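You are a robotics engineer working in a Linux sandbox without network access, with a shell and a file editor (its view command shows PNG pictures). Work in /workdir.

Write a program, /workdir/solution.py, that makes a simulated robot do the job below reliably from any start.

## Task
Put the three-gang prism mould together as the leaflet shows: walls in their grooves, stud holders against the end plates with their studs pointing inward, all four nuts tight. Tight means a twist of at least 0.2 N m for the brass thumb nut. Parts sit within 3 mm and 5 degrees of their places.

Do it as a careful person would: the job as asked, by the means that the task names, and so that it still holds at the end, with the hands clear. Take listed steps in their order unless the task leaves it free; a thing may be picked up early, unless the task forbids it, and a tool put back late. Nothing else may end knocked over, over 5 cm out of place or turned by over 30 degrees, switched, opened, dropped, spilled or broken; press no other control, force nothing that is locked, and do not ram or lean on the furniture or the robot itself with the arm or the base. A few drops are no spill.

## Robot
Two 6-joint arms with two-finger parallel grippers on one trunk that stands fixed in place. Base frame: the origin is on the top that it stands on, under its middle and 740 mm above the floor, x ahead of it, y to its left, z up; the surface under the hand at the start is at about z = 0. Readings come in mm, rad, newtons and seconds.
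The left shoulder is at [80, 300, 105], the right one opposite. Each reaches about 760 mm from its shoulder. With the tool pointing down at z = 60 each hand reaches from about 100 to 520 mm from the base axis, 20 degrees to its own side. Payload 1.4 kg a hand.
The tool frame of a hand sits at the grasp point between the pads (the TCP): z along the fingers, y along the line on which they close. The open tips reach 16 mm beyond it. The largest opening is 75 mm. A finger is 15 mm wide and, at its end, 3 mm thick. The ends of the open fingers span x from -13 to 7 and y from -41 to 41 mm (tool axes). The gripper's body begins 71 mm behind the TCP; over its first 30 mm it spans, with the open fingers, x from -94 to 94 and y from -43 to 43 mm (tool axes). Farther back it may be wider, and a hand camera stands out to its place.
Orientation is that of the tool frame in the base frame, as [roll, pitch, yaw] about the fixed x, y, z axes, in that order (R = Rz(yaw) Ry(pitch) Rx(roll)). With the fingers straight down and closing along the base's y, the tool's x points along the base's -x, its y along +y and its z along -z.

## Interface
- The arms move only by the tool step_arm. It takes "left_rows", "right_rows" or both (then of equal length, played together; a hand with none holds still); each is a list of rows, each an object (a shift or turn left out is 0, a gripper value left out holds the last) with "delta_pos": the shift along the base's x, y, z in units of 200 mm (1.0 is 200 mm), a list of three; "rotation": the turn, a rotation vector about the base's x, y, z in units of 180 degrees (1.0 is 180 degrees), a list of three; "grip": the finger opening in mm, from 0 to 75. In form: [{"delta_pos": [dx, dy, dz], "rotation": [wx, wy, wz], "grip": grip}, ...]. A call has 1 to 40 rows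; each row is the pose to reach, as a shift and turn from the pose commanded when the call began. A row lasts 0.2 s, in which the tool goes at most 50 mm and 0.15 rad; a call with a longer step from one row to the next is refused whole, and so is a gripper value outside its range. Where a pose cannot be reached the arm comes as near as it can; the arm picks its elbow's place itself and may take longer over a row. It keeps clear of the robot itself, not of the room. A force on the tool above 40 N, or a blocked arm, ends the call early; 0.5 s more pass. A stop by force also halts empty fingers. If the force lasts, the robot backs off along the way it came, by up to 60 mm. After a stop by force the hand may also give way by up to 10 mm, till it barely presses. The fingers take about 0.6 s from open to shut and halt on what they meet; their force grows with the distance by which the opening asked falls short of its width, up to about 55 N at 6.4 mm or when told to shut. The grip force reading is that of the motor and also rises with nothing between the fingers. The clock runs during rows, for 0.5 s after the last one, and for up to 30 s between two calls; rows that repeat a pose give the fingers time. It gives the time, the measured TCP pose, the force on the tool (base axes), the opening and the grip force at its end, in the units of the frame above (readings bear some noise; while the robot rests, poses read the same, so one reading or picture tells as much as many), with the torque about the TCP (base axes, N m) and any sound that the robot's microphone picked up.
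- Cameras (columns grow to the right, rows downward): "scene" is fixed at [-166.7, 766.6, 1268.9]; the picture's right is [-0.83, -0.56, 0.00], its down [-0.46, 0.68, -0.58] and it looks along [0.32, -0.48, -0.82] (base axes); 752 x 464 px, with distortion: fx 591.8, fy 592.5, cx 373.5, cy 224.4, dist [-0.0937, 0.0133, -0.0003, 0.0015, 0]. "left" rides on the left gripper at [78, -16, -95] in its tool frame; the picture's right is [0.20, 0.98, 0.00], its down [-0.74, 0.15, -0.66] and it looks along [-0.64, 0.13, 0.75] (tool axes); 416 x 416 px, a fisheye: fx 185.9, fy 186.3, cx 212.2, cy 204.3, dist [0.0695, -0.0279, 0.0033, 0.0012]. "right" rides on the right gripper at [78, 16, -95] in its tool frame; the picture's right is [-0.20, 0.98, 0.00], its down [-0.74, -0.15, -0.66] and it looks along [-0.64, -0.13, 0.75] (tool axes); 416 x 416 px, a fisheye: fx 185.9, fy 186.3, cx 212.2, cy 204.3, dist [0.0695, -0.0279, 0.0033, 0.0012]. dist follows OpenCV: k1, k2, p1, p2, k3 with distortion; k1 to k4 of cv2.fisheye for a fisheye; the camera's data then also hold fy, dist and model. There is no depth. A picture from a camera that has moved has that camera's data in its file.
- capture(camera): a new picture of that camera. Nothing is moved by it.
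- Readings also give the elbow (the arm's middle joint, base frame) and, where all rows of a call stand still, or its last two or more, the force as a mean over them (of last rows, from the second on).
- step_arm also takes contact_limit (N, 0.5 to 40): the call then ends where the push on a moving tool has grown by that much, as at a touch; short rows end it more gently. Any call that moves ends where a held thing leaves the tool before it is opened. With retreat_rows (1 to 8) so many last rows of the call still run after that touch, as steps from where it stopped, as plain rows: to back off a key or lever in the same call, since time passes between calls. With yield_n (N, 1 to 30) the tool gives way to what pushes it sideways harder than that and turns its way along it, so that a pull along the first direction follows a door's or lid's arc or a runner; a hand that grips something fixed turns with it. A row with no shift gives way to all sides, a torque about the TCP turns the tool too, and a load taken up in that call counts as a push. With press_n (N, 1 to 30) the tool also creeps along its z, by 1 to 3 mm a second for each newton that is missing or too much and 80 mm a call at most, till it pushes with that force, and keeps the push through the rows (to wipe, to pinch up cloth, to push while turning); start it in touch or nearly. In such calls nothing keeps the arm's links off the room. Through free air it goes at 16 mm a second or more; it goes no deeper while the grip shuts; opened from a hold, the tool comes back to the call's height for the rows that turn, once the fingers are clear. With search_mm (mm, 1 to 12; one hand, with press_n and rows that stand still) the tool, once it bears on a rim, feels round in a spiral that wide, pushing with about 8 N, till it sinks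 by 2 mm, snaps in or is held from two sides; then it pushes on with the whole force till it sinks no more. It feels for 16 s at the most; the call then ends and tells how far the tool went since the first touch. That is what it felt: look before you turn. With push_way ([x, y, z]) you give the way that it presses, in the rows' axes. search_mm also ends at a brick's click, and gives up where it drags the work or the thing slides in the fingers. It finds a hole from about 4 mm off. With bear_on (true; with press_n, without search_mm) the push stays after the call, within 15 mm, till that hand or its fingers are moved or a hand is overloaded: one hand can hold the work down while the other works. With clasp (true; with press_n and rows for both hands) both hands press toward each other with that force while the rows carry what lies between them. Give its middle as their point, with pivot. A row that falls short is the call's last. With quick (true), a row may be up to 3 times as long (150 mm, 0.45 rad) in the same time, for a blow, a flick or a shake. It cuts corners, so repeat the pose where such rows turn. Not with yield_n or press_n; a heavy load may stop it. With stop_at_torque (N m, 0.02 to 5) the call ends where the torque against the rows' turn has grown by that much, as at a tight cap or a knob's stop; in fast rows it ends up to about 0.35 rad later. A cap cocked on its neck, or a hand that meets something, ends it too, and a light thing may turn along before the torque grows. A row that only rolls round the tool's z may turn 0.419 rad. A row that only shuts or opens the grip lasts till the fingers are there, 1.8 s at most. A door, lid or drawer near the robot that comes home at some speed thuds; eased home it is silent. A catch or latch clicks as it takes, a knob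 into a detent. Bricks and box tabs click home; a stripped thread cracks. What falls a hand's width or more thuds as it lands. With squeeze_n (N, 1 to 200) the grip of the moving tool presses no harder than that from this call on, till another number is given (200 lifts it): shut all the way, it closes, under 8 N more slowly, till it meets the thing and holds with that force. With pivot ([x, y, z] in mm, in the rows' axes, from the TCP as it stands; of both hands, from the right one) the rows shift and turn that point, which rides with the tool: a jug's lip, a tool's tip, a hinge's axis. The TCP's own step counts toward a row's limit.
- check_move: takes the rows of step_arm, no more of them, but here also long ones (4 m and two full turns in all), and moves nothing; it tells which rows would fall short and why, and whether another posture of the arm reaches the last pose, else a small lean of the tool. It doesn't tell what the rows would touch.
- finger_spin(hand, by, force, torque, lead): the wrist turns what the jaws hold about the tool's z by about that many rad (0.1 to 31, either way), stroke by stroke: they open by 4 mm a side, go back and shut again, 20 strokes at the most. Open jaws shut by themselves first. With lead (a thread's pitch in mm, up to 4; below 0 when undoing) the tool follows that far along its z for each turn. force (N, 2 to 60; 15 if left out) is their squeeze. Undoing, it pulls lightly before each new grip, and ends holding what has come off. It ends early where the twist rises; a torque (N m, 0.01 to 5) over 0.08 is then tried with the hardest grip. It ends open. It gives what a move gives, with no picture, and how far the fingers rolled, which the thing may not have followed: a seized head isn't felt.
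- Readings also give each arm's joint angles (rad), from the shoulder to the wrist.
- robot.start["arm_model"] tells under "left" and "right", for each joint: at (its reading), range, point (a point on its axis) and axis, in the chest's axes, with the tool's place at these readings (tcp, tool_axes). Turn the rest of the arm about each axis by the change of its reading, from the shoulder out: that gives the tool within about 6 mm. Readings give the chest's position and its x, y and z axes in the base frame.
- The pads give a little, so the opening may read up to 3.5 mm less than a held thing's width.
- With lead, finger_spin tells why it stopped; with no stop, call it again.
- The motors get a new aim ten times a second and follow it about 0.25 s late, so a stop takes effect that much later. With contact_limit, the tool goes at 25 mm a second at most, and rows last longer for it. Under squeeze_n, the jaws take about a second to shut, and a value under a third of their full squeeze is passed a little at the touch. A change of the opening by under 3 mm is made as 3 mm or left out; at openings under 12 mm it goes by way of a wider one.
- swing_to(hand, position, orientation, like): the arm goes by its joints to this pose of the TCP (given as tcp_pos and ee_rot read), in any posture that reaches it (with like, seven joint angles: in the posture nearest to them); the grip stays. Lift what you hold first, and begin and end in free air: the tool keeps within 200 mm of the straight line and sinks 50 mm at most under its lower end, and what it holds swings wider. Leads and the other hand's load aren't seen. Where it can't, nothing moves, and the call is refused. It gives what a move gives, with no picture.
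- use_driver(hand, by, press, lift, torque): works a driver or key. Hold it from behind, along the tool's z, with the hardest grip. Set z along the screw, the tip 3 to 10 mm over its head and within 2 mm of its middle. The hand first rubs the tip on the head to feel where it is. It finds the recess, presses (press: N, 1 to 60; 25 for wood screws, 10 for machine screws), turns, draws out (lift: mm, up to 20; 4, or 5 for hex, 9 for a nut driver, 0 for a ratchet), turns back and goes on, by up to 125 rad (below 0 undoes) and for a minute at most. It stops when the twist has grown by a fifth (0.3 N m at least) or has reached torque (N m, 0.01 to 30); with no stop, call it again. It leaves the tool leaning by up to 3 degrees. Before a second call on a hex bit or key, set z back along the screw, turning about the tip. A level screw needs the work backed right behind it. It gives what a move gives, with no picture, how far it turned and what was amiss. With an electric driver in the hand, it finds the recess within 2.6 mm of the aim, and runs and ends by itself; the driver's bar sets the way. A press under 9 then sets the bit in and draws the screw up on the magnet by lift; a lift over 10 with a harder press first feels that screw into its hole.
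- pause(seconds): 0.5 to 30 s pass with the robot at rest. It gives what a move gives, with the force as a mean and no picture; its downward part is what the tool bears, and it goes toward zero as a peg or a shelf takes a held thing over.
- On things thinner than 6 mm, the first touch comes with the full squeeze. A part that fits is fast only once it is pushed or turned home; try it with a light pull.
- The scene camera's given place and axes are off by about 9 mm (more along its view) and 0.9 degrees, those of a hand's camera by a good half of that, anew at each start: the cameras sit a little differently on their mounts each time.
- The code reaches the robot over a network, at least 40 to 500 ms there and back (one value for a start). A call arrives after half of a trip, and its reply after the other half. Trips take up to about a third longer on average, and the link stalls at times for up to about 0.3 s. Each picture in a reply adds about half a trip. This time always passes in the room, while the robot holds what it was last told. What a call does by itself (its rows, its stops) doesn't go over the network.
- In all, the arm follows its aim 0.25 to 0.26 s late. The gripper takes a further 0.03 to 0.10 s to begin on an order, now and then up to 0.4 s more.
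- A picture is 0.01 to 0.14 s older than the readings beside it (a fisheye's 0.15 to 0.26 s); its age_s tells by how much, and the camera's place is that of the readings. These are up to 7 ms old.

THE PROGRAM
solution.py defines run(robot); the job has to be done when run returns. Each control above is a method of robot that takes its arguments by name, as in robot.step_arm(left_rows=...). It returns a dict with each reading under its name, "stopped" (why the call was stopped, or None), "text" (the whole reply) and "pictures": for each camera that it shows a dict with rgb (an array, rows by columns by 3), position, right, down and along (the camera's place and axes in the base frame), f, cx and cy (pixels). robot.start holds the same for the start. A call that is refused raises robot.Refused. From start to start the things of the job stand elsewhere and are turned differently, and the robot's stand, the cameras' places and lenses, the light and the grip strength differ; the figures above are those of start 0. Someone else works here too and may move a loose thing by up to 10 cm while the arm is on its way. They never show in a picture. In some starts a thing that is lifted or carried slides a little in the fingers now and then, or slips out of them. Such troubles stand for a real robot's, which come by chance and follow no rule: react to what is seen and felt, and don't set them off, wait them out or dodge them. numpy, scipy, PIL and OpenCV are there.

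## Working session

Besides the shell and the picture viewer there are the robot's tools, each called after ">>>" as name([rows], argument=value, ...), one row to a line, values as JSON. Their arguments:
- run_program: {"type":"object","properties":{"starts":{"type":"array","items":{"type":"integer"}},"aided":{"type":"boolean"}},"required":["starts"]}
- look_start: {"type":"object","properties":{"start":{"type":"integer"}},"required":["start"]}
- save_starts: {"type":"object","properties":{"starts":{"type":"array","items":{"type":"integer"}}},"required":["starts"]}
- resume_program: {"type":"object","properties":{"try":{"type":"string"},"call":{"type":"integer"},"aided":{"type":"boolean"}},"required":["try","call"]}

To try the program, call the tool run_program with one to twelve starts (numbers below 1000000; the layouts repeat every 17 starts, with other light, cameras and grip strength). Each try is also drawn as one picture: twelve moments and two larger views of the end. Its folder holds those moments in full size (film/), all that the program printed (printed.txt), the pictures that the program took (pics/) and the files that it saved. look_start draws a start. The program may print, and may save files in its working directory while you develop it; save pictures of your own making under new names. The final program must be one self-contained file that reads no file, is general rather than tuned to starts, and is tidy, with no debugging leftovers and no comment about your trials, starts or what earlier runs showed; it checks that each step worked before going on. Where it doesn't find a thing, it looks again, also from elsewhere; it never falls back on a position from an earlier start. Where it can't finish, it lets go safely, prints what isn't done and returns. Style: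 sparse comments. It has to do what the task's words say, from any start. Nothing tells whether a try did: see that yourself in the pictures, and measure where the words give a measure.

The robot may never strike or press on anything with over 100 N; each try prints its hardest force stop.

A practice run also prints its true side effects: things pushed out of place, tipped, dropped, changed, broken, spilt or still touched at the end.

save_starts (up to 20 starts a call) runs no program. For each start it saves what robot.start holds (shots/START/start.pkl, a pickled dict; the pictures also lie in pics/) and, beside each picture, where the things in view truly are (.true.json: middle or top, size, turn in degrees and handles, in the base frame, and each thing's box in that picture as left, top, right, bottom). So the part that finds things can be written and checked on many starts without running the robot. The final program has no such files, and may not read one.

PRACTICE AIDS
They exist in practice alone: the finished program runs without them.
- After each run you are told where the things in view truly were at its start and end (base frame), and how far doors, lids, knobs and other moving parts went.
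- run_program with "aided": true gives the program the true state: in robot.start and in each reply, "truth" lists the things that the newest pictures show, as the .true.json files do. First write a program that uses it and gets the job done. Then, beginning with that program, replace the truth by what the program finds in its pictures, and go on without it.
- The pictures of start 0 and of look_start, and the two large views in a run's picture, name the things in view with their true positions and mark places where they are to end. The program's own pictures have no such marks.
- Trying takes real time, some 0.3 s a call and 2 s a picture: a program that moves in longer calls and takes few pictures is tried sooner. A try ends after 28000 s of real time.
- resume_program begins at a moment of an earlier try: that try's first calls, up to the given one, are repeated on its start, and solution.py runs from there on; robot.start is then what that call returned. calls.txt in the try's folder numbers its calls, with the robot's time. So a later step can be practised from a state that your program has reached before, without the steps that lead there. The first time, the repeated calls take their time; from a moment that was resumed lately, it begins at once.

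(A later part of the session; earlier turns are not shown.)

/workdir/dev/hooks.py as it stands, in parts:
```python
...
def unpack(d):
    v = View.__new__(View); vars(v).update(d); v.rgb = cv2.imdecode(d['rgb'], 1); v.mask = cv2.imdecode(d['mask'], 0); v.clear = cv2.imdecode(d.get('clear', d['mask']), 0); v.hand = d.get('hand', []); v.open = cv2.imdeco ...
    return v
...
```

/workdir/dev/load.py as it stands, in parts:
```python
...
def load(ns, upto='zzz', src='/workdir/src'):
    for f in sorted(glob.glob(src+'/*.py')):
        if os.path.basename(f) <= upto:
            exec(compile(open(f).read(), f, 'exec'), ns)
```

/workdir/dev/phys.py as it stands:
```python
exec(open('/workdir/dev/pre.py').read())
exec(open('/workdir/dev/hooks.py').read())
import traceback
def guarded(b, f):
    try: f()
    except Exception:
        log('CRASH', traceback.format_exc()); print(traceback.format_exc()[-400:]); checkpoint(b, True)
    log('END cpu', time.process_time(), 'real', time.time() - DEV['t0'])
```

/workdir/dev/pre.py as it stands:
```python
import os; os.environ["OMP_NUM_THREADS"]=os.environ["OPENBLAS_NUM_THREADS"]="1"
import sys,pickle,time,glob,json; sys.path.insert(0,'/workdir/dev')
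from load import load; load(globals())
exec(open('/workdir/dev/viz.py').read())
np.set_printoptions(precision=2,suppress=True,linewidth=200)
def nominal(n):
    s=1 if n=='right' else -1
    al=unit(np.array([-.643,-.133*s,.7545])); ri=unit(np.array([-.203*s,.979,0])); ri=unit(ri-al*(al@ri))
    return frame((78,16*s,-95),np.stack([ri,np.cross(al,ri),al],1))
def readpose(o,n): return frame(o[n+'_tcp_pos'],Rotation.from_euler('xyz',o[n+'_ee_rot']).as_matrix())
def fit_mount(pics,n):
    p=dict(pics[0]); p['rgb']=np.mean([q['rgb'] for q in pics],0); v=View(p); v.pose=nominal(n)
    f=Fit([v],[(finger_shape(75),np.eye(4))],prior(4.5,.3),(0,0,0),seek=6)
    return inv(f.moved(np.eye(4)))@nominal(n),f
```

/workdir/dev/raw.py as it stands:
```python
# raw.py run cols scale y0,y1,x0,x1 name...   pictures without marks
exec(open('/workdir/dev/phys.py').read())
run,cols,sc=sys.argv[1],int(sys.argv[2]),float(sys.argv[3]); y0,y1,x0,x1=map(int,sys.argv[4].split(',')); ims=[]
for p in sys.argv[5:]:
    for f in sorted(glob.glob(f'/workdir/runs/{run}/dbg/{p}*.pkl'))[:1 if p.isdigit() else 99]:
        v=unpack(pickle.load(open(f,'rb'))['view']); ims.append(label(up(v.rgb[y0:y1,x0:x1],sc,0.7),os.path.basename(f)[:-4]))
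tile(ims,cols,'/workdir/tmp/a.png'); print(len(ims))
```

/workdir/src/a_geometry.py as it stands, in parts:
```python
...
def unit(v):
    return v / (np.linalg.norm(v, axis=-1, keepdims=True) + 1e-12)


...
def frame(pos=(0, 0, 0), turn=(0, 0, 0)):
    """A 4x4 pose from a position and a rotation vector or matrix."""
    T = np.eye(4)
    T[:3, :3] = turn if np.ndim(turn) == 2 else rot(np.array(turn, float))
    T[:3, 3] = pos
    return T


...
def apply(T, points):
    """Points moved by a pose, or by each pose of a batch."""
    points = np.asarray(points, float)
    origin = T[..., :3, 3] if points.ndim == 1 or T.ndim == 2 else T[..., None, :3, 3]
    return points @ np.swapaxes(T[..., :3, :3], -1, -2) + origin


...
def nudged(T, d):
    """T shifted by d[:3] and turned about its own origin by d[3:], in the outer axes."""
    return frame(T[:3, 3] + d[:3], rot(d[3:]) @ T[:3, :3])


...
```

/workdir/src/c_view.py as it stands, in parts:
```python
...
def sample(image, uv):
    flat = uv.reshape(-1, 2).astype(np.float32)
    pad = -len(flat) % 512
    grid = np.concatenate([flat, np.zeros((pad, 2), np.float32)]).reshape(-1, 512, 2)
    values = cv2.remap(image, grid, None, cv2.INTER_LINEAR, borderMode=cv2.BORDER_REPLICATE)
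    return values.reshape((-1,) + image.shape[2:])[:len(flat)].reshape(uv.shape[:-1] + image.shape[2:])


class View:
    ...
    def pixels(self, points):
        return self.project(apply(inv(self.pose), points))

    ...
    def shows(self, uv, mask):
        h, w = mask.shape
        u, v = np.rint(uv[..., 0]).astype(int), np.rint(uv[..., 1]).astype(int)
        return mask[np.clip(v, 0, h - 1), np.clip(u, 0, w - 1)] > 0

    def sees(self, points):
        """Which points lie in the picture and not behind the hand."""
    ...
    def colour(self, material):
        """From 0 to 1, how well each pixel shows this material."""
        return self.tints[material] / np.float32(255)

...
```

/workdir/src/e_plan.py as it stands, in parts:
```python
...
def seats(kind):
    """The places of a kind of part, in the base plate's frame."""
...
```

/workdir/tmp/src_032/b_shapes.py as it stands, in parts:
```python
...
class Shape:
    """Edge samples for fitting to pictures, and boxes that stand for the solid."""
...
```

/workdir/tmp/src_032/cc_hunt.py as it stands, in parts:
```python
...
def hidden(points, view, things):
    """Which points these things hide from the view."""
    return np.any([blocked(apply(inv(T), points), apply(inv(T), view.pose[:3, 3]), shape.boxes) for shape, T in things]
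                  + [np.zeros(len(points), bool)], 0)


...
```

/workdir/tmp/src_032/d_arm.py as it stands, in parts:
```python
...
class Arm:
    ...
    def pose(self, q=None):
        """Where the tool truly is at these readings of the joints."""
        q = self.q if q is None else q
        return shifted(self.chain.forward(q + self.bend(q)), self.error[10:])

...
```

View /workdir/tmp/a.png

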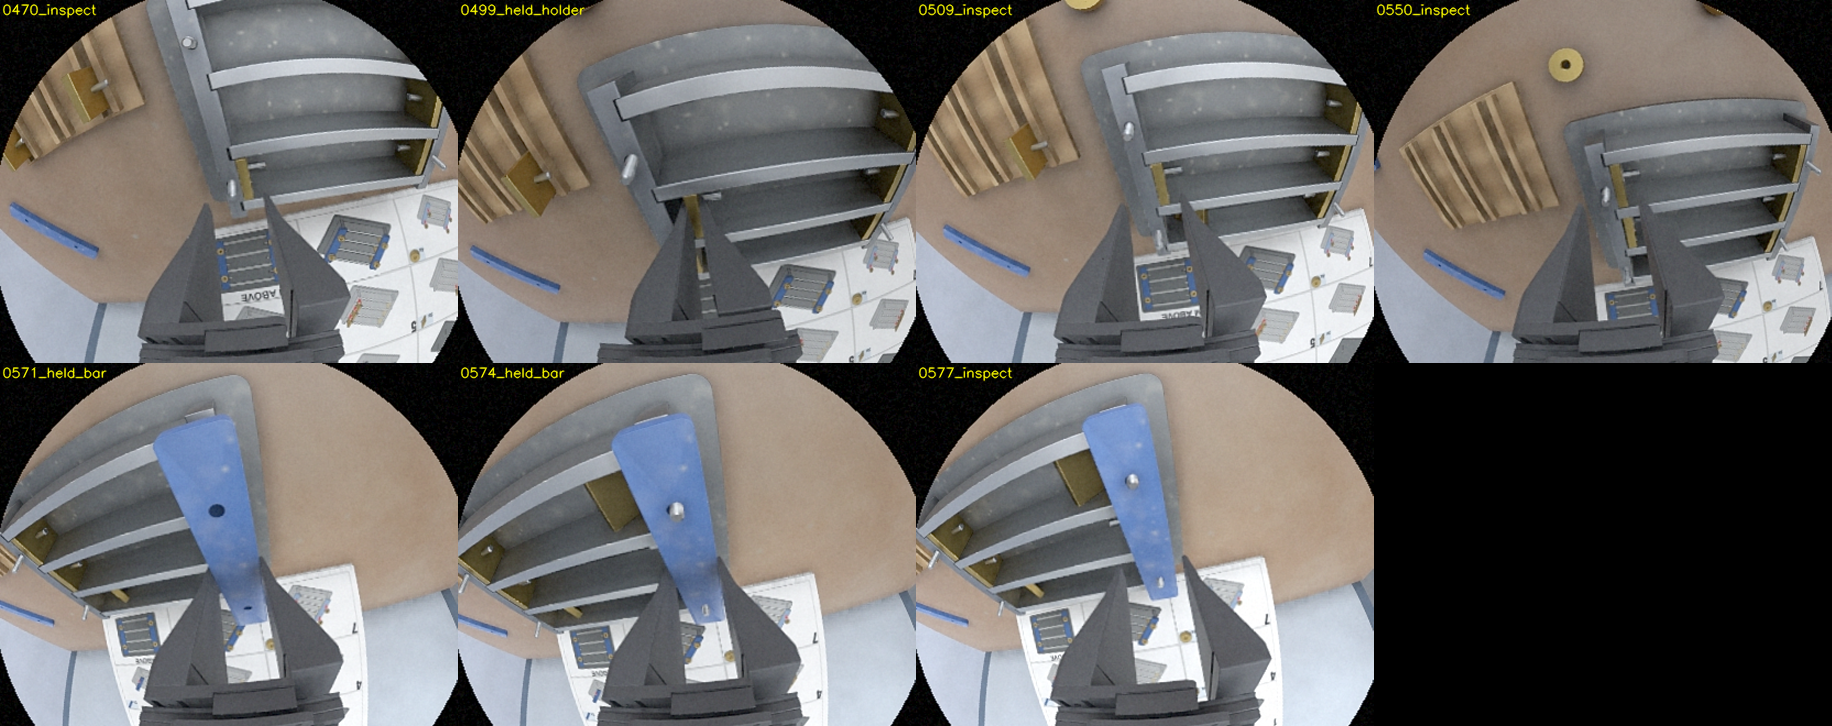

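```bash
cd /workdir; cat > tmp/t3.py <<'EOF'
exec(open('/workdir/dev/phys.py').read())
FALLEN = frame((0, 4, 0), -48 * DEG * X) @ frame((0, -4, 0))
PTS = np.array([(x, y, z) for x in (-12, -6, 0, 6, 12) for y, z in ((0, 39.5), (0, 35), (0, 30), (0,25))], float)
def test(view, base, seat, others):
    out=[]
    poses=[base@seat, base@seat@FALLEN]
    for T,U in (poses,poses[::-1]):
        P=apply(T,PTS)
        fat=Shape(); fat.box((-22,-6.5,-2),(22,6.5,42)); fat.box((-5,0,14.5),(5,21,24.5))
        eye=view.pose[:3,3]; far=P+unit(P-eye)*60
        ok=view.sees(P)&view.shows(view.pixels(P),view.open)&~hidden(P,view,others)&~hidden(far,view,[(fat,U)])
        out+=[ok.sum(), sample(view.colour('brass'),view.pixels(P[ok])).mean() if ok.any() else np.nan]
    return out
run=sys.argv[1]
S=seats('holder')
for f in sorted(glob.glob(f'/workdir/runs/{run}/dbg/*_mould*.pkl')):
    D=pickle.load(open(f,'rb')); F=D['fits'][0]
    names=[n for n,T in F['parts']]
    if 'holder' not in names or '+' in f: continue
    piv=np.array(F['pivot']); M=nudged(frame(piv),F['nudge'])@frame(-piv)
    base=M@F['parts'][0][1]; v=unpack(D['view'])
    others=[(SHAPES[n],M@T) for n,T in F['parts'] if n!='holder']+[(SHAPES[n],T) for n,T in F['others']]
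    row=[]
    for s in S:
        if not any(n=='holder' and np.linalg.norm((inv(base)@M@T)[:2,3]-s[:2,3])<25 for n,T in F['parts']): row.append('    .      '); continue
        a,sa,b,sb=test(v,base,s,others)
        row.append('%s/%s%s'%('%4.2f'%sa if a>=4 else '  - ','%4.2f'%sb if b>=4 else '  - ','!' if b>=4 and sb>0.4 or a>=4 and sa<0.25 else ' ')+' ')
    print(os.path.basename(f)[:4],*row)
EOF
for s in 45 46 41 44 47 48 49 42; do python3 tmp/t3.py 033_start$s > tmp/hold_$s.txt & if (( s % 2 == 0 )); then wait; fi; done; wait; grep -c '!' tmp/hold_*.txt; awk 'NR%2==0' tmp/hold_45.txt | head -40
```

```text
tmp/hold_41.txt:33
tmp/hold_42.txt:6
tmp/hold_44.txt:7
tmp/hold_45.txt:50
tmp/hold_46.txt:300
tmp/hold_47.txt:18
tmp/hold_48.txt:19
tmp/hold_49.txt:0
0374 0.89/0.00       .           .           .           .           .      
0385 1.00/0.00       .           .           .           .           .      
0406 0.88/0.00   0.61/0.00       .           .           .           .      
0415   - /  -      - /  -        .           .           .           .      
0423 0.86/0.00   1.00/0.00       .           .           .           .      
0446 0.90/  -    0.91/  -    0.92/  -        .           .           .      
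0455 0.85/0.00     - /  -      - /  -        .           .           .      
0463 0.93/0.00   1.00/  -      - /  -        .           .           .      
0487 0.83/  -    0.90/  -    0.92/  -    0.96/0.00       .           .      
0493 0.53/  -    0.86/  -    0.90/  -    0.92/0.00       .           .      
0504 0.88/0.00   0.93/0.00   1.00/  -    1.00/0.00       .           .      
0525 0.95/0.00   0.99/0.00   0.98/0.00   0.00/0.89!  1.00/0.03       .      
0534 0.57/0.00   0.76/0.00   0.95/0.00     - /  -      - /  -        .      
0543 0.73/0.00   0.85/0.00   0.96/0.00   0.00/0.79!  1.00/0.00       .      
0565   - /  -      - /0.00     - /0.00   0.10/0.99!  0.84/0.00   0.98/  -   
0569   - /  -      - /0.00     - /0.00   0.02/0.90!  0.75/0.02   0.95/  -   
0574   - /  -      - /0.00     - /0.94!  0.03/0.65!  0.73/0.01   0.88/  -   
0594 0.54/0.00   0.67/0.01   0.70/  -      - /0.92!    - /0.00     - /0.00  
0598 0.61/0.00   0.71/0.00     - /  -      - /0.94!    - /0.00     - /0.00  
0603 0.68/0.00   0.94/0.00     - /  -      - /  -      - /0.00     - /0.00  
0623 0.60/0.00   0.67/0.00   0.01/1.00!    - /  -      - /  -      - /  -   
0627 0.60/0.00   0.67/0.00   0.03/1.00!    - /  -      - /  -      - /  -   
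0639 0.20/0.00!  0.02/0.00!  0.01/0.91!  0.00/0.52!    - /0.00     - /0.00  
0660 0.00/0.00!  0.29/0.00   0.05/0.90!  0.09/0.26!    - /0.00     - /  -   
0696 0.18/0.00!  0.30/0.00   0.05/0.96!  0.00/0.17!    - /0.00     - /  -   
0750 0.16/0.00!  0.31/0.00   0.00/1.00!    - /0.88!    - /  -      - /  -   
0754 0.26/0.00   0.49/0.00   0.00/1.00!    - /0.68!    - /  -      - /  -   
0765 0.22/0.00!  0.25/0.00!  0.00/1.00!    - /0.80!    - /  -      - /  -   
0786 0.41/0.00   0.61/0.00   0.00/1.00!    - /0.28     - /  -      - /  -   
0820 0.38/0.00   0.58/0.00   0.00/1.00!    - /0.42!    - /  -      - /  -   
0854 0.30/0.00   0.72/0.00   0.00/1.00!    - /0.42!    - /  -      - /  -   
0883 0.80/  -    0.89/  -      - /  -      - /0.72!    - /0.00     - /  -   
0894 0.81/  -    0.84/  -      - /  -      - /0.99!    - /0.00     - /0.31  
0915 0.85/  -    0.94/  -      - /  -      - /0.67!    - /0.00     - /0.58! 
0940 0.84/  -    0.91/  -      - /  -      - /0.66!    - /0.00     - /0.28  
0973 0.90/  -      - /  -    0.66/  -      - /  -      - /0.00     - /0.00  
0978 0.90/  -      - /  -    0.61/  -      - /  -      - /0.00     - /0.00  
0985 0.84/  -      - /  -    0.85/  -      - /  -      - /0.00     - /0.00  
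0990 0.91/  -      - /  -    0.55/  -      - /  -      - /0.00     - /0.00  
1001 0.90/  -      - /  -      - /  -      - /  -      - /0.00     - /0.00  
```

```bash
cd /workdir; for s in 41 42 44 46 47 48 49; do echo == $s; python3 - <<EOF
import re
rows=[l for l in open('tmp/hold_$s.txt')]
for k in range(6):
    seq=[]
    for l in rows:
        cell=l[5+12*k:5+12*k+11]
        if '/' not in cell: continue
        b=cell[5:9].strip()
        if b!='-': seq.append((int(l[:4]),float(b)))
    hi=[c for c,v in seq if v>0.45]
    if hi:
        lastok=[c for c,v in seq if c<hi[0]]
        print(k,'last ok',lastok[-1:], 'first',hi[:6],'n',len(hi),'later ok',sum(1 for c,v in seq if c>hi[0] and v<0.1))
    else: print(k,'fine; last seen',seq[-1:] )
EOF
done; grep -E "INSPECT (holder|bar)|PINCH|STAND" runs/033_start46/log.txt | cut -c1-90 | head -20
```

```text
== 41
0 fine; last seen [(1528, 0.0)]
1 fine; last seen [(1528, 0.0)]
2 fine; last seen [(1528, 0.0)]
3 fine; last seen [(1544, 0.0)]
4 fine; last seen [(1544, 0.0)]
5 last ok [1069] first [1352] n 1 later ok 10
== 42
0 fine; last seen [(865, 0.0)]
1 fine; last seen [(865, 0.0)]
2 fine; last seen [(865, 0.0)]
3 fine; last seen [(1091, 0.0)]
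4 fine; last seen [(1091, 0.0)]
5 last ok [988] first [990] n 1 later ok 5
== 44
0 fine; last seen [(979, 0.0)]
1 fine; last seen [(982, 0.0)]
2 fine; last seen [(982, 0.0)]
3 fine; last seen [(997, 0.0)]
4 fine; last seen [(997, 0.0)]
5 last ok [666] first [810] n 1 later ok 9
== 46
0 last ok [700] first [707, 721, 724, 735, 741, 792] n 16 later ok 273
1 last ok [918] first [920, 926, 938, 940, 942, 944] n 273 later ok 0
2 fine; last seen [(926, 0.0)]
3 last ok [839] first [846, 868, 871, 910, 912, 914] n 7 later ok 274
4 last ok [923] first [926, 938, 940, 942, 944, 946] n 274 later ok 0
5 fine; last seen [(1902, 0.0)]
== 47
0 fine; last seen [(1046, 0.0)]
1 fine; last seen [(1046, 0.0)]
2 fine; last seen [(1046, 0.0)]
3 fine; last seen [(1064, 0.0)]
4 fine; last seen [(1064, 0.0)]
5 last ok [692] first [842, 1061] n 2 later ok 23
== 48
0 fine; last seen [(1317, 0.0)]
1 fine; last seen [(1317, 0.0)]
2 fine; last seen [(1317, 0.0)]
3 last ok [1212] first [1254, 1257, 1275, 1293] n 4 later ok 2
4 fine; last seen [(1336, 0.0)]
5 last ok [1006] first [1163, 1166, 1202, 1336] n 4 later ok 9
== 49
0 fine; last seen [(593, 0.0)]
1 fine; last seen [(603, 0.0)]
2 fine; last seen [(603, 0.0)]
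3 fine; last seen [(603, 0.0)]
4 fine; last seen [(558, 0.0)]
5 fine; last seen []
[658 1236s] STAND [ 0.59 -0.14  4.22] [-0.11 -0.05 -0.02] -0.59
[667 1252s] PINCH 21.70
[670 1254s] INSPECT holder [ 0.12 -0.12  0.37] [ 0.03  0.02 -0.16] 0.80 61.53
[695 1296s] STAND [-0.77 -0.31  1.58] [-0.13  0.15  0.04] 0.77
[704 1312s] PINCH 21.50
[707 1315s] INSPECT holder [ 0.22 -0.05  0.01] [ 0.02  0.27 -0.13] 0.96 53.12
[730 1353s] STAND [ 1.91 -1.18  1.42] [-1.53 -0.37 -0.38] -1.91
[738 1368s] PINCH 21.50
[741 1371s] INSPECT holder [-0.    0.05  0.33] [ 0.05 -0.   -0.06] 1.00 58.69
[792 1441s] STAND [-1.46 -1.16  0.53] [-0.97 -0.31 -0.56] -1.46
[801 1457s] PINCH 21.70
[804 1460s] INSPECT holder [-0.15 -0.8   0.84] [ 0.07 -0.29 -0.06] 0.96 53.13
[834 1504s] STAND [ 1.01 -0.46  1.27] [1.09 0.04 0.14] 1.01
[843 1520s] PINCH 21.50
[846 1523s] INSPECT holder [-0.01 -0.29 -0.23] [-0.06  0.32  0.01] 0.92 32.80
[877 1573s] STAND [-0.79 -2.68  0.01] [-1.62  0.46  0.43] -0.79
[886 1589s] PINCH 21.70
[889 1592s] INSPECT holder [ 0.51 -0.09  0.86] [-0.02  0.02 -0.01] 1.00 52.12
[926 1655s] INSPECT bar [ 0.32  1.97 -1.29] [-0.05  0.36 -0.35] 0.45 76.27
```

```bash
cd /workdir; awk '$1>=695 && $1<=945' tmp/hold_46.txt | awk 'NR%2==1' | cut -c1-80; python3 dev/raw.py 033_start46 4 1.1 0,330,0,416 0670 0700 0707 0741 0804 0839 0846 0868
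```

```text
0695   - /  -        .           .           .           .           .      
0707 0.00/0.70!      .           .           .           .           .      
0724 0.27/0.65!  0.72/0.00       .           .           .           .      
0735 0.00/0.58!  0.99/0.00       .           .           .           .      
0783 0.69/  -    0.96/  -    0.97/  -        .           .           .      
0792 0.65/0.99!    - /  -      - /  -        .           .           .      
0804 0.85/0.99!    - /  -      - /  -        .           .           .      
0825 0.52/0.99!  0.75/  -    0.85/  -    0.77/0.00       .           .      
0834 0.00/  - !  0.66/0.00     - /  -      - /  -        .           .      
0846 0.38/0.69!  0.90/0.00     - /  -    0.00/0.79!      .           .      
0871 0.17/0.48!  0.97/0.00     - /0.00   0.00/0.53!  0.78/0.00       .      
0882 0.00/0.10!  0.52/0.00   0.82/0.00   0.00/0.19!  0.99/0.00       .      
0910   - /  -      - /  -      - /  -    0.02/0.79!  0.77/0.21   0.89/  -   
0914   - /  -      - /0.00     - /0.00   0.00/0.75!  0.75/0.00   0.83/  -   
0918   - /  -      - /0.00     - /0.00   0.02/0.00!  0.25/0.00!  0.63/  -   
0923   - /  -      - /0.14     - /0.00   0.00/  - !  0.00/0.23!  0.18/  - ! 
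0938 0.00/0.00!  0.86/0.99!  1.00/  -      - /0.00     - /0.94!    - /0.00  
0942 0.00/0.00!  0.85/0.73!    - /  -      - /0.00     - /0.91!    - /0.00  
8
```

View /workdir/tmp/a.png

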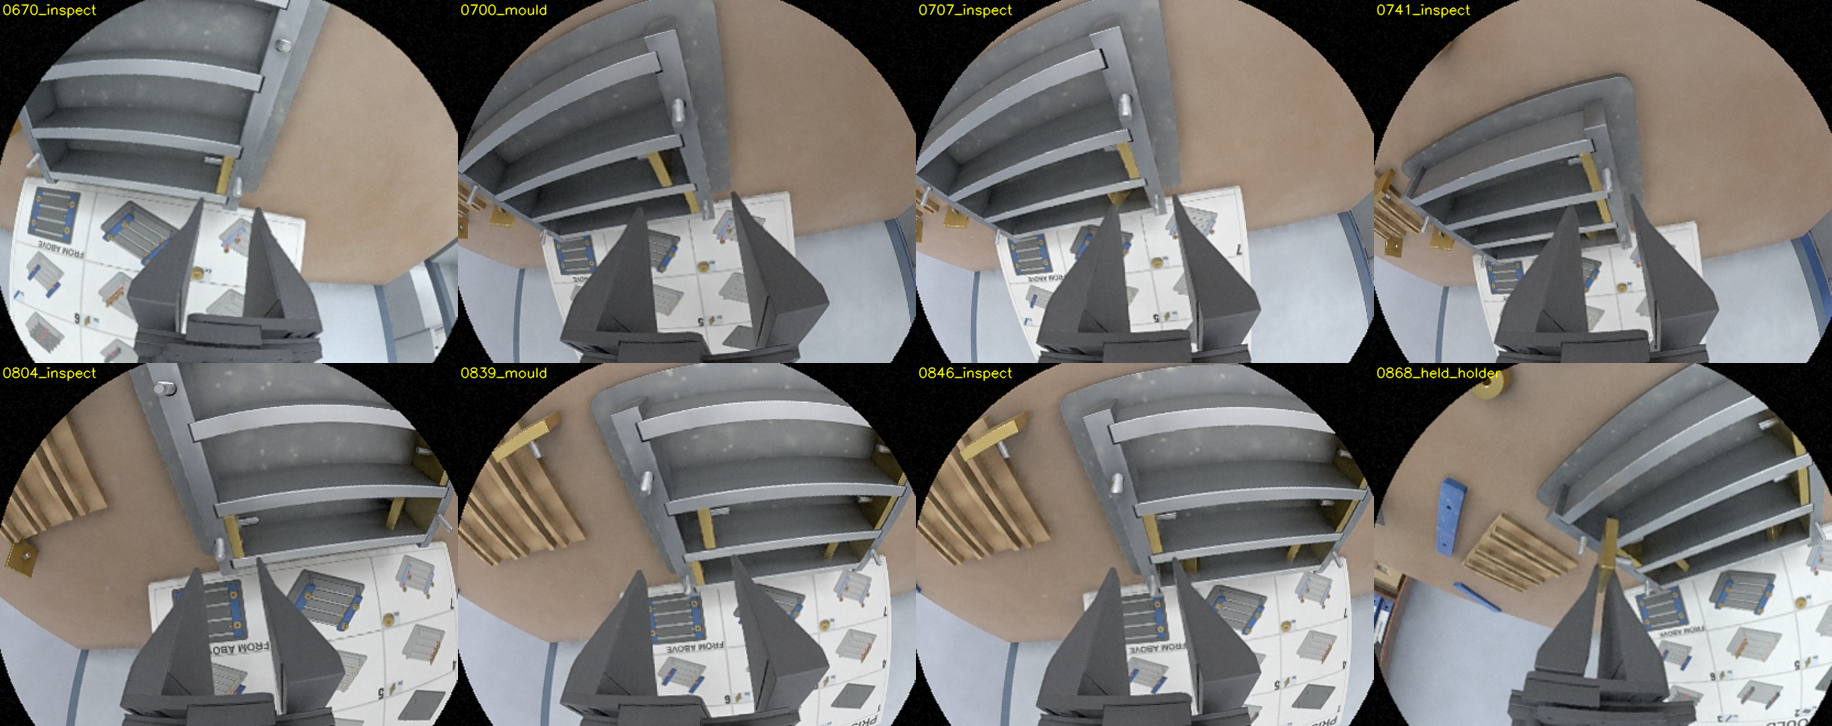

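```bash
cd /workdir; for s in 41 42 44 45 47 48; do echo == $s; grep -E "RESULT nut|PULL|TIGHTEN|TROUBLE.*nut" runs/033_start$s/log.txt | cut -c1-110 | head -18; done; grep -hE "nut height" runs/033_start4[1458]/log.txt | awk '{print $(NF-2), $(NF-1)}' | tr -d ']' | tr '\n' ';' | cut -c1-1500
```

```text
== 41
[1076 1964s] RESULT nut 0 [ 0.43 -0.01  6.8 ] [ 0.37  0.44 -0.73]
[1078 1968s] PULL 0.40 [-3.1  2.7 -8. ] 9
[1081 1972s] TIGHTEN left 2.44 [ 0.21  0.   -0.98]
[1180 2168s] RESULT nut 0 [0.89 0.08 9.47] [-0.45  0.4  -0.74]
[1192 2186s] RESULT nut 1 [-0.43 -0.51  9.31] [-0.04  0.2  -0.9 ]
[1194 2189s] PULL 4.74 [-5.2  2.1 -2. ] 7
[1210 2216s] RESULT nut 2 [-0.77 -0.27  5.82] [-0.15  0.54 -0.58]
[1212 2219s] PULL 0.15 [-6.8  4.1 -4.4] 6
[1215 2223s] TIGHTEN left 1.57 [ 0.31  0.   -0.95]
[1344 2478s] RESULT nut 0 [-0.67  0.12  7.47] [ 0.38 -0.17  0.41]
[1346 2482s] PULL 0.45 [-3.2 -0.2 -8.6] 10
[1349 2486s] TIGHTEN right 3.14 [ 0.1   0.   -0.99]
[1436 2661s] RESULT nut 0 [-0.97  0.21  7.41] [-0.16 -0.28  0.35]
[1438 2665s] PULL 0.07 [-5.8 -1.6 -5.5] 9
[1441 2669s] TIGHTEN right 2.09 [ 0.21  0.   -0.98]
[1521 2838s] TIGHTEN left 2.44 [ 0.21  0.   -0.98]
[1537 2862s] TIGHTEN right 3.14 [ 0.1   0.   -0.99]
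== 42
[722 1294s] RESULT nut 0 [-0.13  0.32  5.9 ] [0.49 0.27 0.16]
[724 1298s] PULL 0.60 [-2.   1.9 -8.5] 10
[727 1302s] TIGHTEN left 3.14 [ 0.  0. -1.]
[808 1464s] RESULT nut 0 [1.08 0.47 5.24] [-0.18  0.23  0.31]
[810 1468s] PULL 0.56 [-2.3  2.3 -6.8] 10
[813 1472s] TIGHTEN left 3.14 [ 0.1   0.   -0.99]
[905 1652s] RESULT nut 0 [-0.35  0.36  7.31] [-0.13  0.46 -0.65]
[907 1657s] PULL 0.88 [-0.8 -0.3 -4.5] 10
[910 1660s] TIGHTEN left 3.14 [ 0.1   0.   -0.99]
[999 1833s] RESULT nut 0 [ 0.58 -1.15  9.45] [-0.22  1.12 -0.71]
[1009 1848s] RESULT nut 1 [-1.19  1.1   8.47] [-6.65 -1.56 -0.58]
[1011 1852s] PULL 5.63 [-8.4  6.5 -3.7] 7
[1033 1886s] RESULT nut 2 [-23.03 -29.57   0.59] [-5.99  4.46 -0.73]
[1057 1920s] RESULT nut 3 [-44.23 -60.8  -37.64] [-11.74   9.63   0.16]
[1058 1922s] TROUBLE a thumb nut does not catch its thread
[1091 1968s] RESULT nut 0 [-1.02  1.81  7.31] [-0.71  0.19 -0.89]
== 44
[610 1033s] RESULT nut 0 [0.11 0.5  6.57] [ 0.3   0.05 -0.03]
[612 1037s] PULL 0.80 [-1.4  1.4 -7.2] 10
[615 1041s] TIGHTEN left 3.14 [ 0.1   0.   -0.99]
[703 1215s] RESULT nut 0 [-1.21  0.54  6.86] [-0.06  0.66 -0.28]
[705 1219s] PULL 0.14 [-5.1  5.1 -5.6] 10
[708 1223s] TIGHTEN left 2.44 [ 0.21  0.   -0.98]
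[802 1417s] RESULT nut 0 [-0.64 -0.4   7.49] [ 0.12 -0.4  -0.06]
[804 1421s] PULL 0.24 [-2.9 -3.2 -8.4] 10
[807 1425s] TIGHTEN right 3.14 [ 0.1   0.   -0.99]
[891 1589s] RESULT nut 0 [ 0.28 -0.43  5.68] [-0.34  0.06  0.19]
[893 1592s] PULL 0.70 [-7.7 -2.8 -8.2] 8
[896 1596s] TIGHTEN right 2.27 [ 0.31  0.   -0.95]
[975 1764s] TIGHTEN left 3.14 [ 0.1   0.   -0.99]
[990 1786s] TIGHTEN right 3.14 [ 0.1   0.   -0.99]
== 45
[630 1171s] RESULT nut 0 [-1.07 -0.43  8.99] [ 1.91 -6.34  0.27]
[632 1175s] PULL 0.72 [-3.6 -6.  -3.8] 8
[635 1180s] TIGHTEN left 2.09 [ 0.31  0.   -0.95]
[757 1432s] RESULT nut 0 [0.58 0.66 6.21] [-0.21  0.26 -0.79]
[759 1436s] PULL 0.54 [ 1.7 -1.4 -0.6] 6
[762 1440s] TIGHTEN left 1.57 [ 0.41  0.   -0.91]
[886 1699s] RESULT nut 0 [-0.08 -0.45  6.83] [-0.13  0.13  0.36]
[888 1704s] PULL 0.66 [-5.7 -1.9 -9. ] 10
[891 1709s] TIGHTEN right 3.14 [ 0.  0. -1.]
[978 1886s] RESULT nut 0 [-0.08 -0.31  7.9 ] [-0.29 -5.68 -0.08]
[980 1891s] PULL 3.70 [-4.2 -2.2 -2.3] 10
[990 1914s] RESULT nut 1 [-0.43 -0.28  7.24] [-0.34 -0.38  0.22]
[992 1919s] PULL 0.47 [-4.4 -2.7 -3.9] 10
[995 1923s] TIGHTEN right 2.27 [ 0.21  0.   -0.98]
[1075 2098s] TIGHTEN left 2.09 [ 0.31  0.   -0.95]
[1093 2127s] TIGHTEN right 3.14 [ 0.  0. -1.]
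== 47
[635 1054s] RESULT nut 0 [0.16 0.34 6.54] [ 0.24  0.46 -0.21]
[637 1058s] PULL 0.35 [-2.6  5.2 -7.9] 10
[640 1062s] TIGHTEN left 3.14 [ 0.1   0.   -0.99]
[728 1234s] RESULT nut 0 [-0.73  0.55  6.49] [-0.32  0.46 -0.77]
[730 1238s] PULL -0.19 [-9.   4.7 -6.5] 10
[733 1242s] TIGHTEN left 2.09 [ 0.21  0.   -0.98]
[834 1435s] RESULT nut 0 [-1.04 -0.37  7.22] [ 0.23 -0.09 -0.04]
[836 1439s] PULL 0.42 [-2.9 -0.8 -8.6] 10
[839 1443s] TIGHTEN right 3.14 [ 0.1   0.   -0.99]
[922 1606s] RESULT nut 0 [-2.35  0.41  9.24] [-0.51 -1.09  0.01]
[934 1621s] RESULT nut 1 [ 0.06 -0.29  8.13] [-0.34 -7.18  0.37]
[936 1625s] PULL 4.83 [-1.3 -1.4 -2.1] 10
[950 1650s] RESULT nut 2 [0.73 0.08 5.89] [-0.37 -0.13  0.47]
[952 1653s] PULL 0.27 [-6.8 -3.5 -5.6] 3
[955 1656s] TIGHTEN right 2.09 [ 0.21  0.   -0.98]
[1039 1819s] TIGHTEN left 3.14 [ 0.1   0.   -0.99]
[1057 1842s] TIGHTEN right 3.14 [ 0.1   0.   -0.99]
== 48
[949 1943s] RESULT nut 0 [-0.56 -0.42  7.28] [-0.08 -0.25  0.69]
[951 1948s] PULL 0.78 [-1.1 -2.9 -6.8] 10
[954 1952s] TIGHTEN right 3.14 [ 0.1   0.   -0.99]
[1038 2125s] RESULT nut 0 [0.32 0.36 5.93] [ 0.19 -0.22  0.56]
[1040 2129s] PULL 0.21 [-2.7 -4.5 -4.1] 8
[1043 2133s] TIGHTEN right 2.44 [ 0.31  0.   -0.95]
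[1143 2341s] RESULT nut 0 [-1.4  -0.33  9.27] [-0.98  5.24  0.19]
[1155 2361s] RESULT nut 1 [-1.61 -0.29  8.72] [ 0.37 -0.29  0.54]
[1157 2366s] PULL 0.53 [-3.3 -0.3 -9.1] 10
[1160 2370s] TIGHTEN right 3.14 [ 0.  0. -1.]
[1246 2548s] RESULT nut 0 [-0.69 -0.06  8.46] [-2.48  3.3   0.38]
[1248 2552s] PULL 0.81 [-3.8  0.  -8. ] 10
[1251 2556s] TIGHTEN right 3.14 [ 0.  0. -1.]
[1311 2694s] TIGHTEN right 3.14 [ 0.1   0.   -0.99]
[1330 2719s] TIGHTEN right 3.14 [ 0.  0. -1.]
6.55 0.98;6.62 0.96;4.68 0.90;2.77 0.98;1.01 0.94;5.25 0.94;5.43 0.96;4.19 0.94;2.89 0.92;1.81 0.94;0.48 0.89;-0.16 0.94;6.28 0.96;6.31 0.91;3.72 0.96;1.28 0.91;0.84 0.91;6.25 0.94;6.09 0.88;4.43 0.95;2.66 0.88;1.17 0.88;0.52 0.89;1.26 0.99;1.02 0.96;0.81 0.92;0.72 0.90;5.84 0.95;5.76 0.96;3.36 0.99;1.08 0.97;0.54 1.00;5.04 0.99;5.28 0.94;3.41 0.99;1.42 0.94;-0.14 0.95;6.12 0.95;6.26 0.95;3.71 0.95; 0.94;1.06 0.88;5.75 0.97;5.87 0.96;4.04 0.96;2.21 0.96;0.54 0.97;0.27 1.00; 0.98;0.56 0.99;0.74 0.98;0.78 0.93;6.66 0.97;6.68 0.98; 0.96;3.18 0.94;1.37 0.96;0.65 0.96;5.24 0.95;5.65 0.91;4.35 0.93;3.22 0.91;2.03 0.89;0.78 0.94;0.04 0.95;6.11 0.95;5.94 0.95;3.58 0.96;1.19 0.97;0.79 0.93;6.21 0.96;6.19 0.87;4.43 0.93;2.76 0.93;0.82 0.90;0.66 0.88;1.19 0.98;0.11 0.94;0.69 0.93;0.37 0.94;6.21 0.96;6.16 0.94;3.86 0.92;1.41 0.94; 0.90;6.13 1.00;5.81 0.98; 0.99; 1.00;0.65 0.99;6.09 0.96;6.31 0.84;3.81 0.86; 0.89;0.78 0.98;6.65 0.97;6.41 0.90; 0.86;1.53 0.91;0.93 0.93;0.98 1.00;0.92 0.94; 0.98;0.62 0.93;
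```

```bash
cd /workdir; awk -F'[][ ]' '$2>=975 && $2<=1030' runs/033_start42/log.txt | grep -vE "review|weighed|CHECK" | cut -c1-130 | head -60; cat runs/033_start4*/log.txt | grep -E "^\[[0-9]+ [0-9]+s\] mould" | grep -v "^\[9[2-9]\|^\[1[0-9][0-9][0-9]" | awk '{s=$(NF-1); b=int(s*20); h[b]++} END{for(b=0;b<=20;b++) if(h[b]) print b/20, h[b]}'
```

```text
[975 1800s]   reach [ 1.55 -0.91  0.77 -0.25 -0.16 -0.03]
[976 1800s] sight nut [-1.29 -1.51  0.65] [-0.06  0.01 -0.  ] 0.99 54.00
[979 1804s]   reach [ 0.29 -0.24  1.58 -0.13  0.06  0.13]
[980 1804s] sight nut [0.05 0.46 0.72] [-0.08  0.02 -0.  ] 0.97 56.89
[980 1804s] before closing [0.34 0.23 2.3 ]
[981 1805s] closed 24.10 60.40
[982 1807s]   reach [-0.74 -0.36  1.49 -0.32 -0.03 -0.04]
[983 1807s] held [-0.29 -0.04  0.09  0.   -0.14  0.  ] 0.92 36.78 at [ 4.19 -0.   18.9 ]
[983 1807s] route left 4 0.15
[986 1813s] held [-0.19  0.12 -0.09  0.01 -0.55 -0.  ] 0.92 36.78 at [ 3.85 -0.04 19.  ]
[986 1813s] mould [2.4  2.64 0.99] [-0.32  0.55  0.07] 0.88 562.43
[986 1813s] OFFSET [-2.2   0.64  0.7 ] [-1.03 -0.38  0.14] [-5.5  3.8 -2.6]
[988 1816s] held [ 0.18 -0.08 -0.27  0.04 -0.44 -0.01] 0.86 36.77 at [ 3.82  0.12 18.86]
[988 1816s] mould [-0.05 -0.28 -0.12] [-0.07  0.04 -0.01] 0.87 534.62
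[988 1816s] OFFSET [ 0.81 -1.44 18.82] [-0.39 -0.01 -0.1 ] [-0.4 -0.8  1.2]
[990 1818s] held [ 0.94 -0.37 -1.05  0.06 -0.96 -0.01] 0.91 37.88 at [ 3.85  0.03 18.61]
[990 1818s] mould [-0.09  0.22 -0.32] [ 0.05  0.05 -0.04] 0.87 512.77
[990 1818s] OFFSET [-0.76  2.16  9.08] [-0.33 -0.43  0.01] [-3.4  1.  -1.3]
[992 1821s] held [ 0.69 -0.26 -0.66  0.05 -0.94 -0.01] 0.97 36.88 at [ 4.45 -0.28 17.87]
[992 1821s] mould [-0.06  0.02  0.11] [ 0.06 -0.01  0.  ] 0.87 515.68
[992 1821s] OFFSET [-1.19  1.66 11.35] [-0.36 -0.16  0.17] [-0.3 -1.1  1.5]
[994 1823s] held [ 0.92 -0.32 -1.07  0.05 -0.88 -0.01] 0.94 37.89 at [ 4.21 -0.16 18.25]
[994 1823s] mould [ 0.11  0.06 -0.02] [-0.04 -0.01 -0.  ] 0.87 517.21
[994 1823s] OFFSET [1.27 0.02 9.39] [ 0.33 -0.05 -0.08] [-2.5  1.3  1.2]
[996 1826s] held [ 0.81 -0.28 -0.93  0.02 -0.99 -0.  ] 0.89 37.89 at [ 4.45 -0.22 17.84]
[996 1826s] mould [-0.11 -0.19 -0.13] [-0.    0.01 -0.07] 0.90 513.72
[996 1826s] OFFSET [ 0.73 -1.03  9.32] [0.3  0.08 0.03] [-5.6  2.9 -1. ]
[999 1833s] held [ 0.9  -0.32 -1.05  0.03 -0.98 -0.  ] 0.94 37.88 at [ 4.31 -0.17 17.99]
[999 1833s] mould [-1.11 -1.09  0.04] [ 0.03  0.   -0.1 ] 0.87 499.93
[999 1833s] OFFSET [ 0.58 -1.15  9.45] [-0.22  1.12 -0.71] [-0.9  0.9 -0.3]
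[999 1833s] RESULT nut 0 [ 0.58 -1.15  9.45] [-0.22  1.12 -0.71]
[1000 1835s]   reach [-0.56  0.16 -1.09  0.19  0.27 -0.03]
[1000 1835s] route left 2 1.50
[1002 1836s] held [ 0.39 -0.04 -0.33  0.06 -1.06 -0.02] 0.91 36.76 at [ 4.39 -0.21 17.87]
[1002 1836s] mould [0.56 0.36 1.05] [-0.3   0.51 -0.24] 0.87 560.13
[1002 1836s] OFFSET [-0.63 -0.53  0.26] [-0.91  0.19  0.3 ] [-3.8  3.5 -1.6]
[1004 1838s] held [ 0.11 -0.15 -0.19  0.01 -0.55 -0.  ] 0.99 36.74 at [ 3.86  0.06 18.59]
[1004 1838s] mould [ 1.19  2.01 -0.48] [-0.08  0.23  0.27] 0.87 535.60
[1004 1838s] OFFSET [-2.22  0.8  17.69] [-0.75 -0.23 -0.39] [ 5.  -4.1  1.6]
[1006 1841s] held [ 0.27 -0.17 -0.32  0.07 -0.44 -0.02] 0.94 37.75 at [ 3.8  -0.1  18.44]
[1006 1841s] mould [ 0.44 -0.08 -0.  ] [ 0.04 -0.09 -0.  ] 0.89 527.51
[1006 1841s] OFFSET [ 0.19  0.32 12.06] [0.21 0.19 0.18] [-0.6 -0.4  0.3]
[1009 1848s] held wide [ 2.51 -0.51 -0.92 -0.08 -7.61  0.02] 0.89 0.76 0.41
[1009 1848s] held [ 2.51 -0.51 -0.92 -0.08 -7.61  0.02] 0.89 40.12 at [ 3.87 -0.43 18.02]
[1009 1848s] mould [-0.54 -0.48  0.02] [ 0.04  0.   -0.06] 0.87 510.01
[1009 1848s] OFFSET [-1.19  1.1   8.47] [-6.65 -1.56 -0.58] [-0.3  0.  -0.1]
[1009 1848s] RESULT nut 1 [-1.19  1.1   8.47] [-6.65 -1.56 -0.58]
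[1011 1852s] PULL 5.63 [-8.4  6.5 -3.7] 7
[1012 1854s]   reach [-0.01 -0.28 -0.05 -0.11 -0.09  0.  ]
[1012 1854s] route left 2 1.38
[1014 1860s] held [-0.73  0.47  1.26 -0.09  0.12  0.02] 0.93 36.54 at [ 3.87 -0.43 18.02]
[1014 1860s] mould [ 6.87 -1.38  3.76] [-0.13  0.2  -0.09] 0.86 386.99
[1014 1860s] OFFSET [-31.04 -41.4    5.53] [-10.59   7.3    0.11] [-7.6  5.2 -4.9]
[1014 1860s] route left 2 0.25
[1016 1861s] held [-0.26  0.13  0.48 -0.1  -0.08  0.02] 0.91 36.54 at [ 3.18  0.07 19.28]
[1016 1861s] mould [ 1.8  -1.19  3.76] [-0.02  0.61 -0.32] 0.90 411.94
[1016 1861s] OFFSET [-23.72 -31.1   -1.39] [-7.85  5.18  0.28] [ 1.6 -0.6 -1.2]
[1016 1861s] route left 4 1.50
[1020 1866s] held [-0.18 -0.07  0.11 -0.05 -0.39  0.01] 0.83 36.53 at [ 2.9   0.24 19.76]
[1020 1866s] mould [ 3.21 -0.11  3.1 ] [-0.1   0.56 -0.18] 0.88 408.64
0.4 1
0.6 1
0.65 2
0.7 8
0.75 23
0.8 135
0.85 409
0.9 324
0.95 53
```

```bash
cd /workdir; awk -F'[][ ]' '$2>=1057 && $2<=1125' runs/033_start42/log.txt | grep -vE "review|weighed|CHECK|\] held|\] sight" | cut -c1-170 | head -60; cat runs/033_start4[1478]/log.txt | grep -E "^\[[0-9]+ [0-9]+s\] mould" | awk '{s=$(NF-1); b=int(s*20); h[b]++} END{for(b=0;b<=20;b++) if(h[b]) print b/20, h[b]}'
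```

```text
[1057 1920s] mould [-3.06 -2.58 -2.13] [-1.11 -0.12 -0.68] 0.52 247.42
[1057 1920s] mould [-11.68   3.29  -7.7 ] [-0.1   0.79 -0.23] 0.86 232.33
[1057 1920s] MOULD MOVED [-11.62   3.58   0.57  -0.01   0.01  -0.  ]
[1057 1920s] OFFSET [-44.23 -60.8  -37.64] [-11.74   9.63   0.16] [-5.2  5.  -2.6]
[1057 1920s] RESULT nut 3 [-44.23 -60.8  -37.64] [-11.74   9.63   0.16]
[1058 1922s]   reach [-0.28  0.62 -2.81  0.2   0.22  0.01]
[1058 1922s] TROUBLE a thumb nut does not catch its thread
[1059 1924s]   reach [-1.43  0.91 -4.24  0.48  0.63  0.01]
[1059 1924s] route left 4 4.00
[1065 1933s]   reach [ 0.96  0.61 -0.18 -0.03 -0.25  0.  ]
[1067 1936s] set down [ 5.71 -0.27  0.84 -0.1  -1.54  0.07]
[1069 1939s]   reach [ 1.28 -0.28  1.51 -0.02 -0.16 -0.04]
[1069 1939s] PLAN nut 5.12 left [325.71 269.73   0.  ] [ 0.31  0.   -0.95] [425.22  -1.95  60.  ] True [5.12]
[1070 1941s] route left 2 3.31
[1073 1944s]   reach [ 0.86  0.2   1.56  0.29 -0.11  0.16]
[1077 1948s]   reach [-0.49 -0.39  0.12 -0.07  0.04 -0.08]
[1078 1948s] before closing [-0.41  0.2   1.11]
[1079 1949s] closed 24.80 60.10
[1080 1951s]   reach [-1.02  0.11 -0.45  0.04  0.19 -0.03]
[1081 1951s] route left 4 1.47
[1084 1956s] mould [-0.02 -0.26  1.03] [-0.34  0.55  0.06] 0.87 560.51
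[1084 1956s] OFFSET [-0.29  0.18  0.77] [-1.19 -0.24  0.11] [-4.   4.3 -2.7]
[1086 1959s] mould [ 1.85  2.02 -0.24] [-0.01  0.06  0.25] 0.88 534.17
[1086 1959s] OFFSET [-1.18  1.23 16.46] [-0.38 -0.2  -0.03] [-1.2  0.6 -0.2]
[1088 1961s] mould [-0.06 -0.2  -0.07] [-0.02  0.01 -0.01] 0.87 523.00
[1088 1961s] OFFSET [-0.44  0.31 11.88] [ 0.18  0.07 -0.27] [0.4 0.4 0.3]
[1091 1968s] mould [-0.15  0.07 -0.2 ] [ 0.1  -0.02  0.03] 0.88 500.55
[1091 1968s] OFFSET [-1.02  1.81  7.31] [-0.71  0.19 -0.89] [-3.4  1.4 -1.6]
[1091 1968s] RESULT nut 0 [-1.02  1.81  7.31] [-0.71  0.19 -0.89]
[1093 1972s] STOPPED stopped in row 2 (left hand): the force on the tool passed its limit at 40 N (the readings are from after the stop); the commanded pose is now the me
[1093 1972s] TEXT stops so far: 1, the hardest at 40 N | stopped in row 2 (left hand): the force on the tool passed its limit at 40 N (the readings are from after the sto
[1094 1973s] TEXT stops so far: 1, the hardest at 40 N
[1094 1973s] TROUBLE stopped in row 2 (left hand): the force on the tool passed its limit at 40 N (the readings are from after the stop); the commanded pose is now the me
[1095 1975s] TEXT stops so far: 1, the hardest at 40 N
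[1095 1975s]   reach [-0.14 -0.65 14.85 -1.13 -1.39 -0.06]
[1095 1975s] route left 4 1.50
[1096 1976s] TEXT stops so far: 1, the hardest at 40 N
[1097 1983s] TEXT stops so far: 1, the hardest at 40 N
[1098 1985s] TEXT stops so far: 1, the hardest at 40 N
[1100 1988s] TEXT stops so far: 1, the hardest at 40 N
[1101 1991s] TEXT stops so far: 1, the hardest at 40 N
[1101 1991s]   reach [-42.52 -28.99 -55.38  -8.89  12.03   0.99]
[1102 1993s] TEXT stops so far: 1, the hardest at 40 N
[1103 1994s] TEXT stops so far: 1, the hardest at 40 N
[1103 1994s] set down [ 52.12  31.02  71.97   8.72 -12.75  -1.42]
[1104 1996s] TEXT stops so far: 1, the hardest at 40 N
[1105 1998s] TEXT stops so far: 1, the hardest at 40 N
[1105 1998s]   reach [-0.12  0.76 -1.12 -0.03  0.14  0.04]
[1105 1998s] PLAN nut 7.80 left [342.12 511.02   0.  ] [ 0.31  0.   -0.95] [425.22  -1.95  60.  ] True [7.8]
[1106 1999s] TEXT stops so far: 1, the hardest at 40 N
[1106 1999s] route left 2 8.53
[1107 2001s] TEXT stops so far: 1, the hardest at 40 N
[1108 2001s] LOST nut [342.12 511.02   0.  ]
[1108 2001s] route left 2 1.50
[1109 2004s] TEXT stops so far: 1, the hardest at 40 N
[1110 2004s] explore 10.65 17.00
[1110 2004s] route left 2 12.00
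[1111 2007s] TEXT stops so far: 1, the hardest at 40 N
[1112 2007s] explore 5.84 5.95
[1112 2007s] route left 2 12.00
0.7 4
0.75 37
0.8 94
0.85 246
0.9 240
0.95 29
```

```bash
cd /workdir; ls -t tmp/*.py | head -30 | tr '\n' ' '; ls shots | tr '\n' ' '; grep -l truth_world tmp/*.py dev/*.py; cat dev/truth.py | head -40; cat $(grep -l truth_world tmp/*.py | xargs ls -t | head -1)
```

```text
tmp/t3.py tmp/t1.py tmp/t2.py tmp/ed.py tmp/s1.py tmp/h1.py tmp/final.py tmp/n1.py tmp/t6.py tmp/t5.py tmp/t4.py tmp/lay.py tmp/h.py tmp/v.py tmp/reach.py tmp/leaf3.py tmp/leaf2.py tmp/leaf.py tmp/k2.py tmp/cal3.py tmp/cal2.py tmp/cal.py tmp/fing2.py tmp/fing.py tmp/g.py tmp/f.py tmp/k.py tmp/ov.py 0 1 10 11 12 13 14 15 16 2 3 4 5 6 7 8 9 dev/hooks.py
def layout_truth(s):
    th={}
    for c in ('scene','left','right'):
        j=json.load(open(f'/workdir/shots/{s%17}/pics/000_{c}.true.json'))
        for t in (j['things'] if isinstance(j,dict) else j): th[(t['name'],tuple(np.round(t['centre'])))]=t
    return truth_parts(th.values())
def truth_in(b,s):
    P=layout_truth(s); B=[T for k,T,t in P if k=='base'][0]
    if B[:3,0]@b.base.pose[:3,0]<0: B=B@frame(turn=Z*np.pi)
    M=b.base.pose@inv(B); return [(k,M@T,t) for k,T,t in P]
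def last_ckpt(run): return max(int(os.path.basename(f)[:-4]) for f in glob.glob(f'/workdir/runs/{run}/ckpt/*.pkl'))
def open_run(run,cls=None,call=None): return offline(cls or Handler,run,call or last_ckpt(run)), int(run.split('start')[1])
def compare(b,s):
    P=truth_in(b,s); used=set(); out=[]
    for p in b.parts:
        if p.kind in('base','leaflet','rack'): continue
        c=apply(p.pose,middle_of(p.kind)); m=[(np.linalg.norm(apply(T,middle_of(k))[:2]-c[:2]),i) for i,(k,T,t) in enumerate(P) if k==p.kind]
        d,i=min(m,default=(99,0))
        if d>25: out.append('%s?(%d,%d)'%(p.kind,c[0],c[1])); continue
        used.add(i); dy=wrap(yaw_of(p.pose)-yaw_of(P[i][1]),2*np.pi if p.kind in('end','holder') else np.pi)/DEG*(p.kind!='nut')
        out.append('%s %.0f/%.0f%s'%(p.kind[:2],d,dy,'' if p.pose[2,2]>.99 else ' tilt%s'%p.pose[2,:3].round(2)))
    print(' | '.join(out)); print('missing',{k:b.missing(k) for k in COUNTS if b.missing(k)},[(k,*T[:2,3].round(),t['centre'][2]) for i,(k,T,t) in enumerate(P) if i not in used and k!='base'])cat: tmp: Is a directory
```

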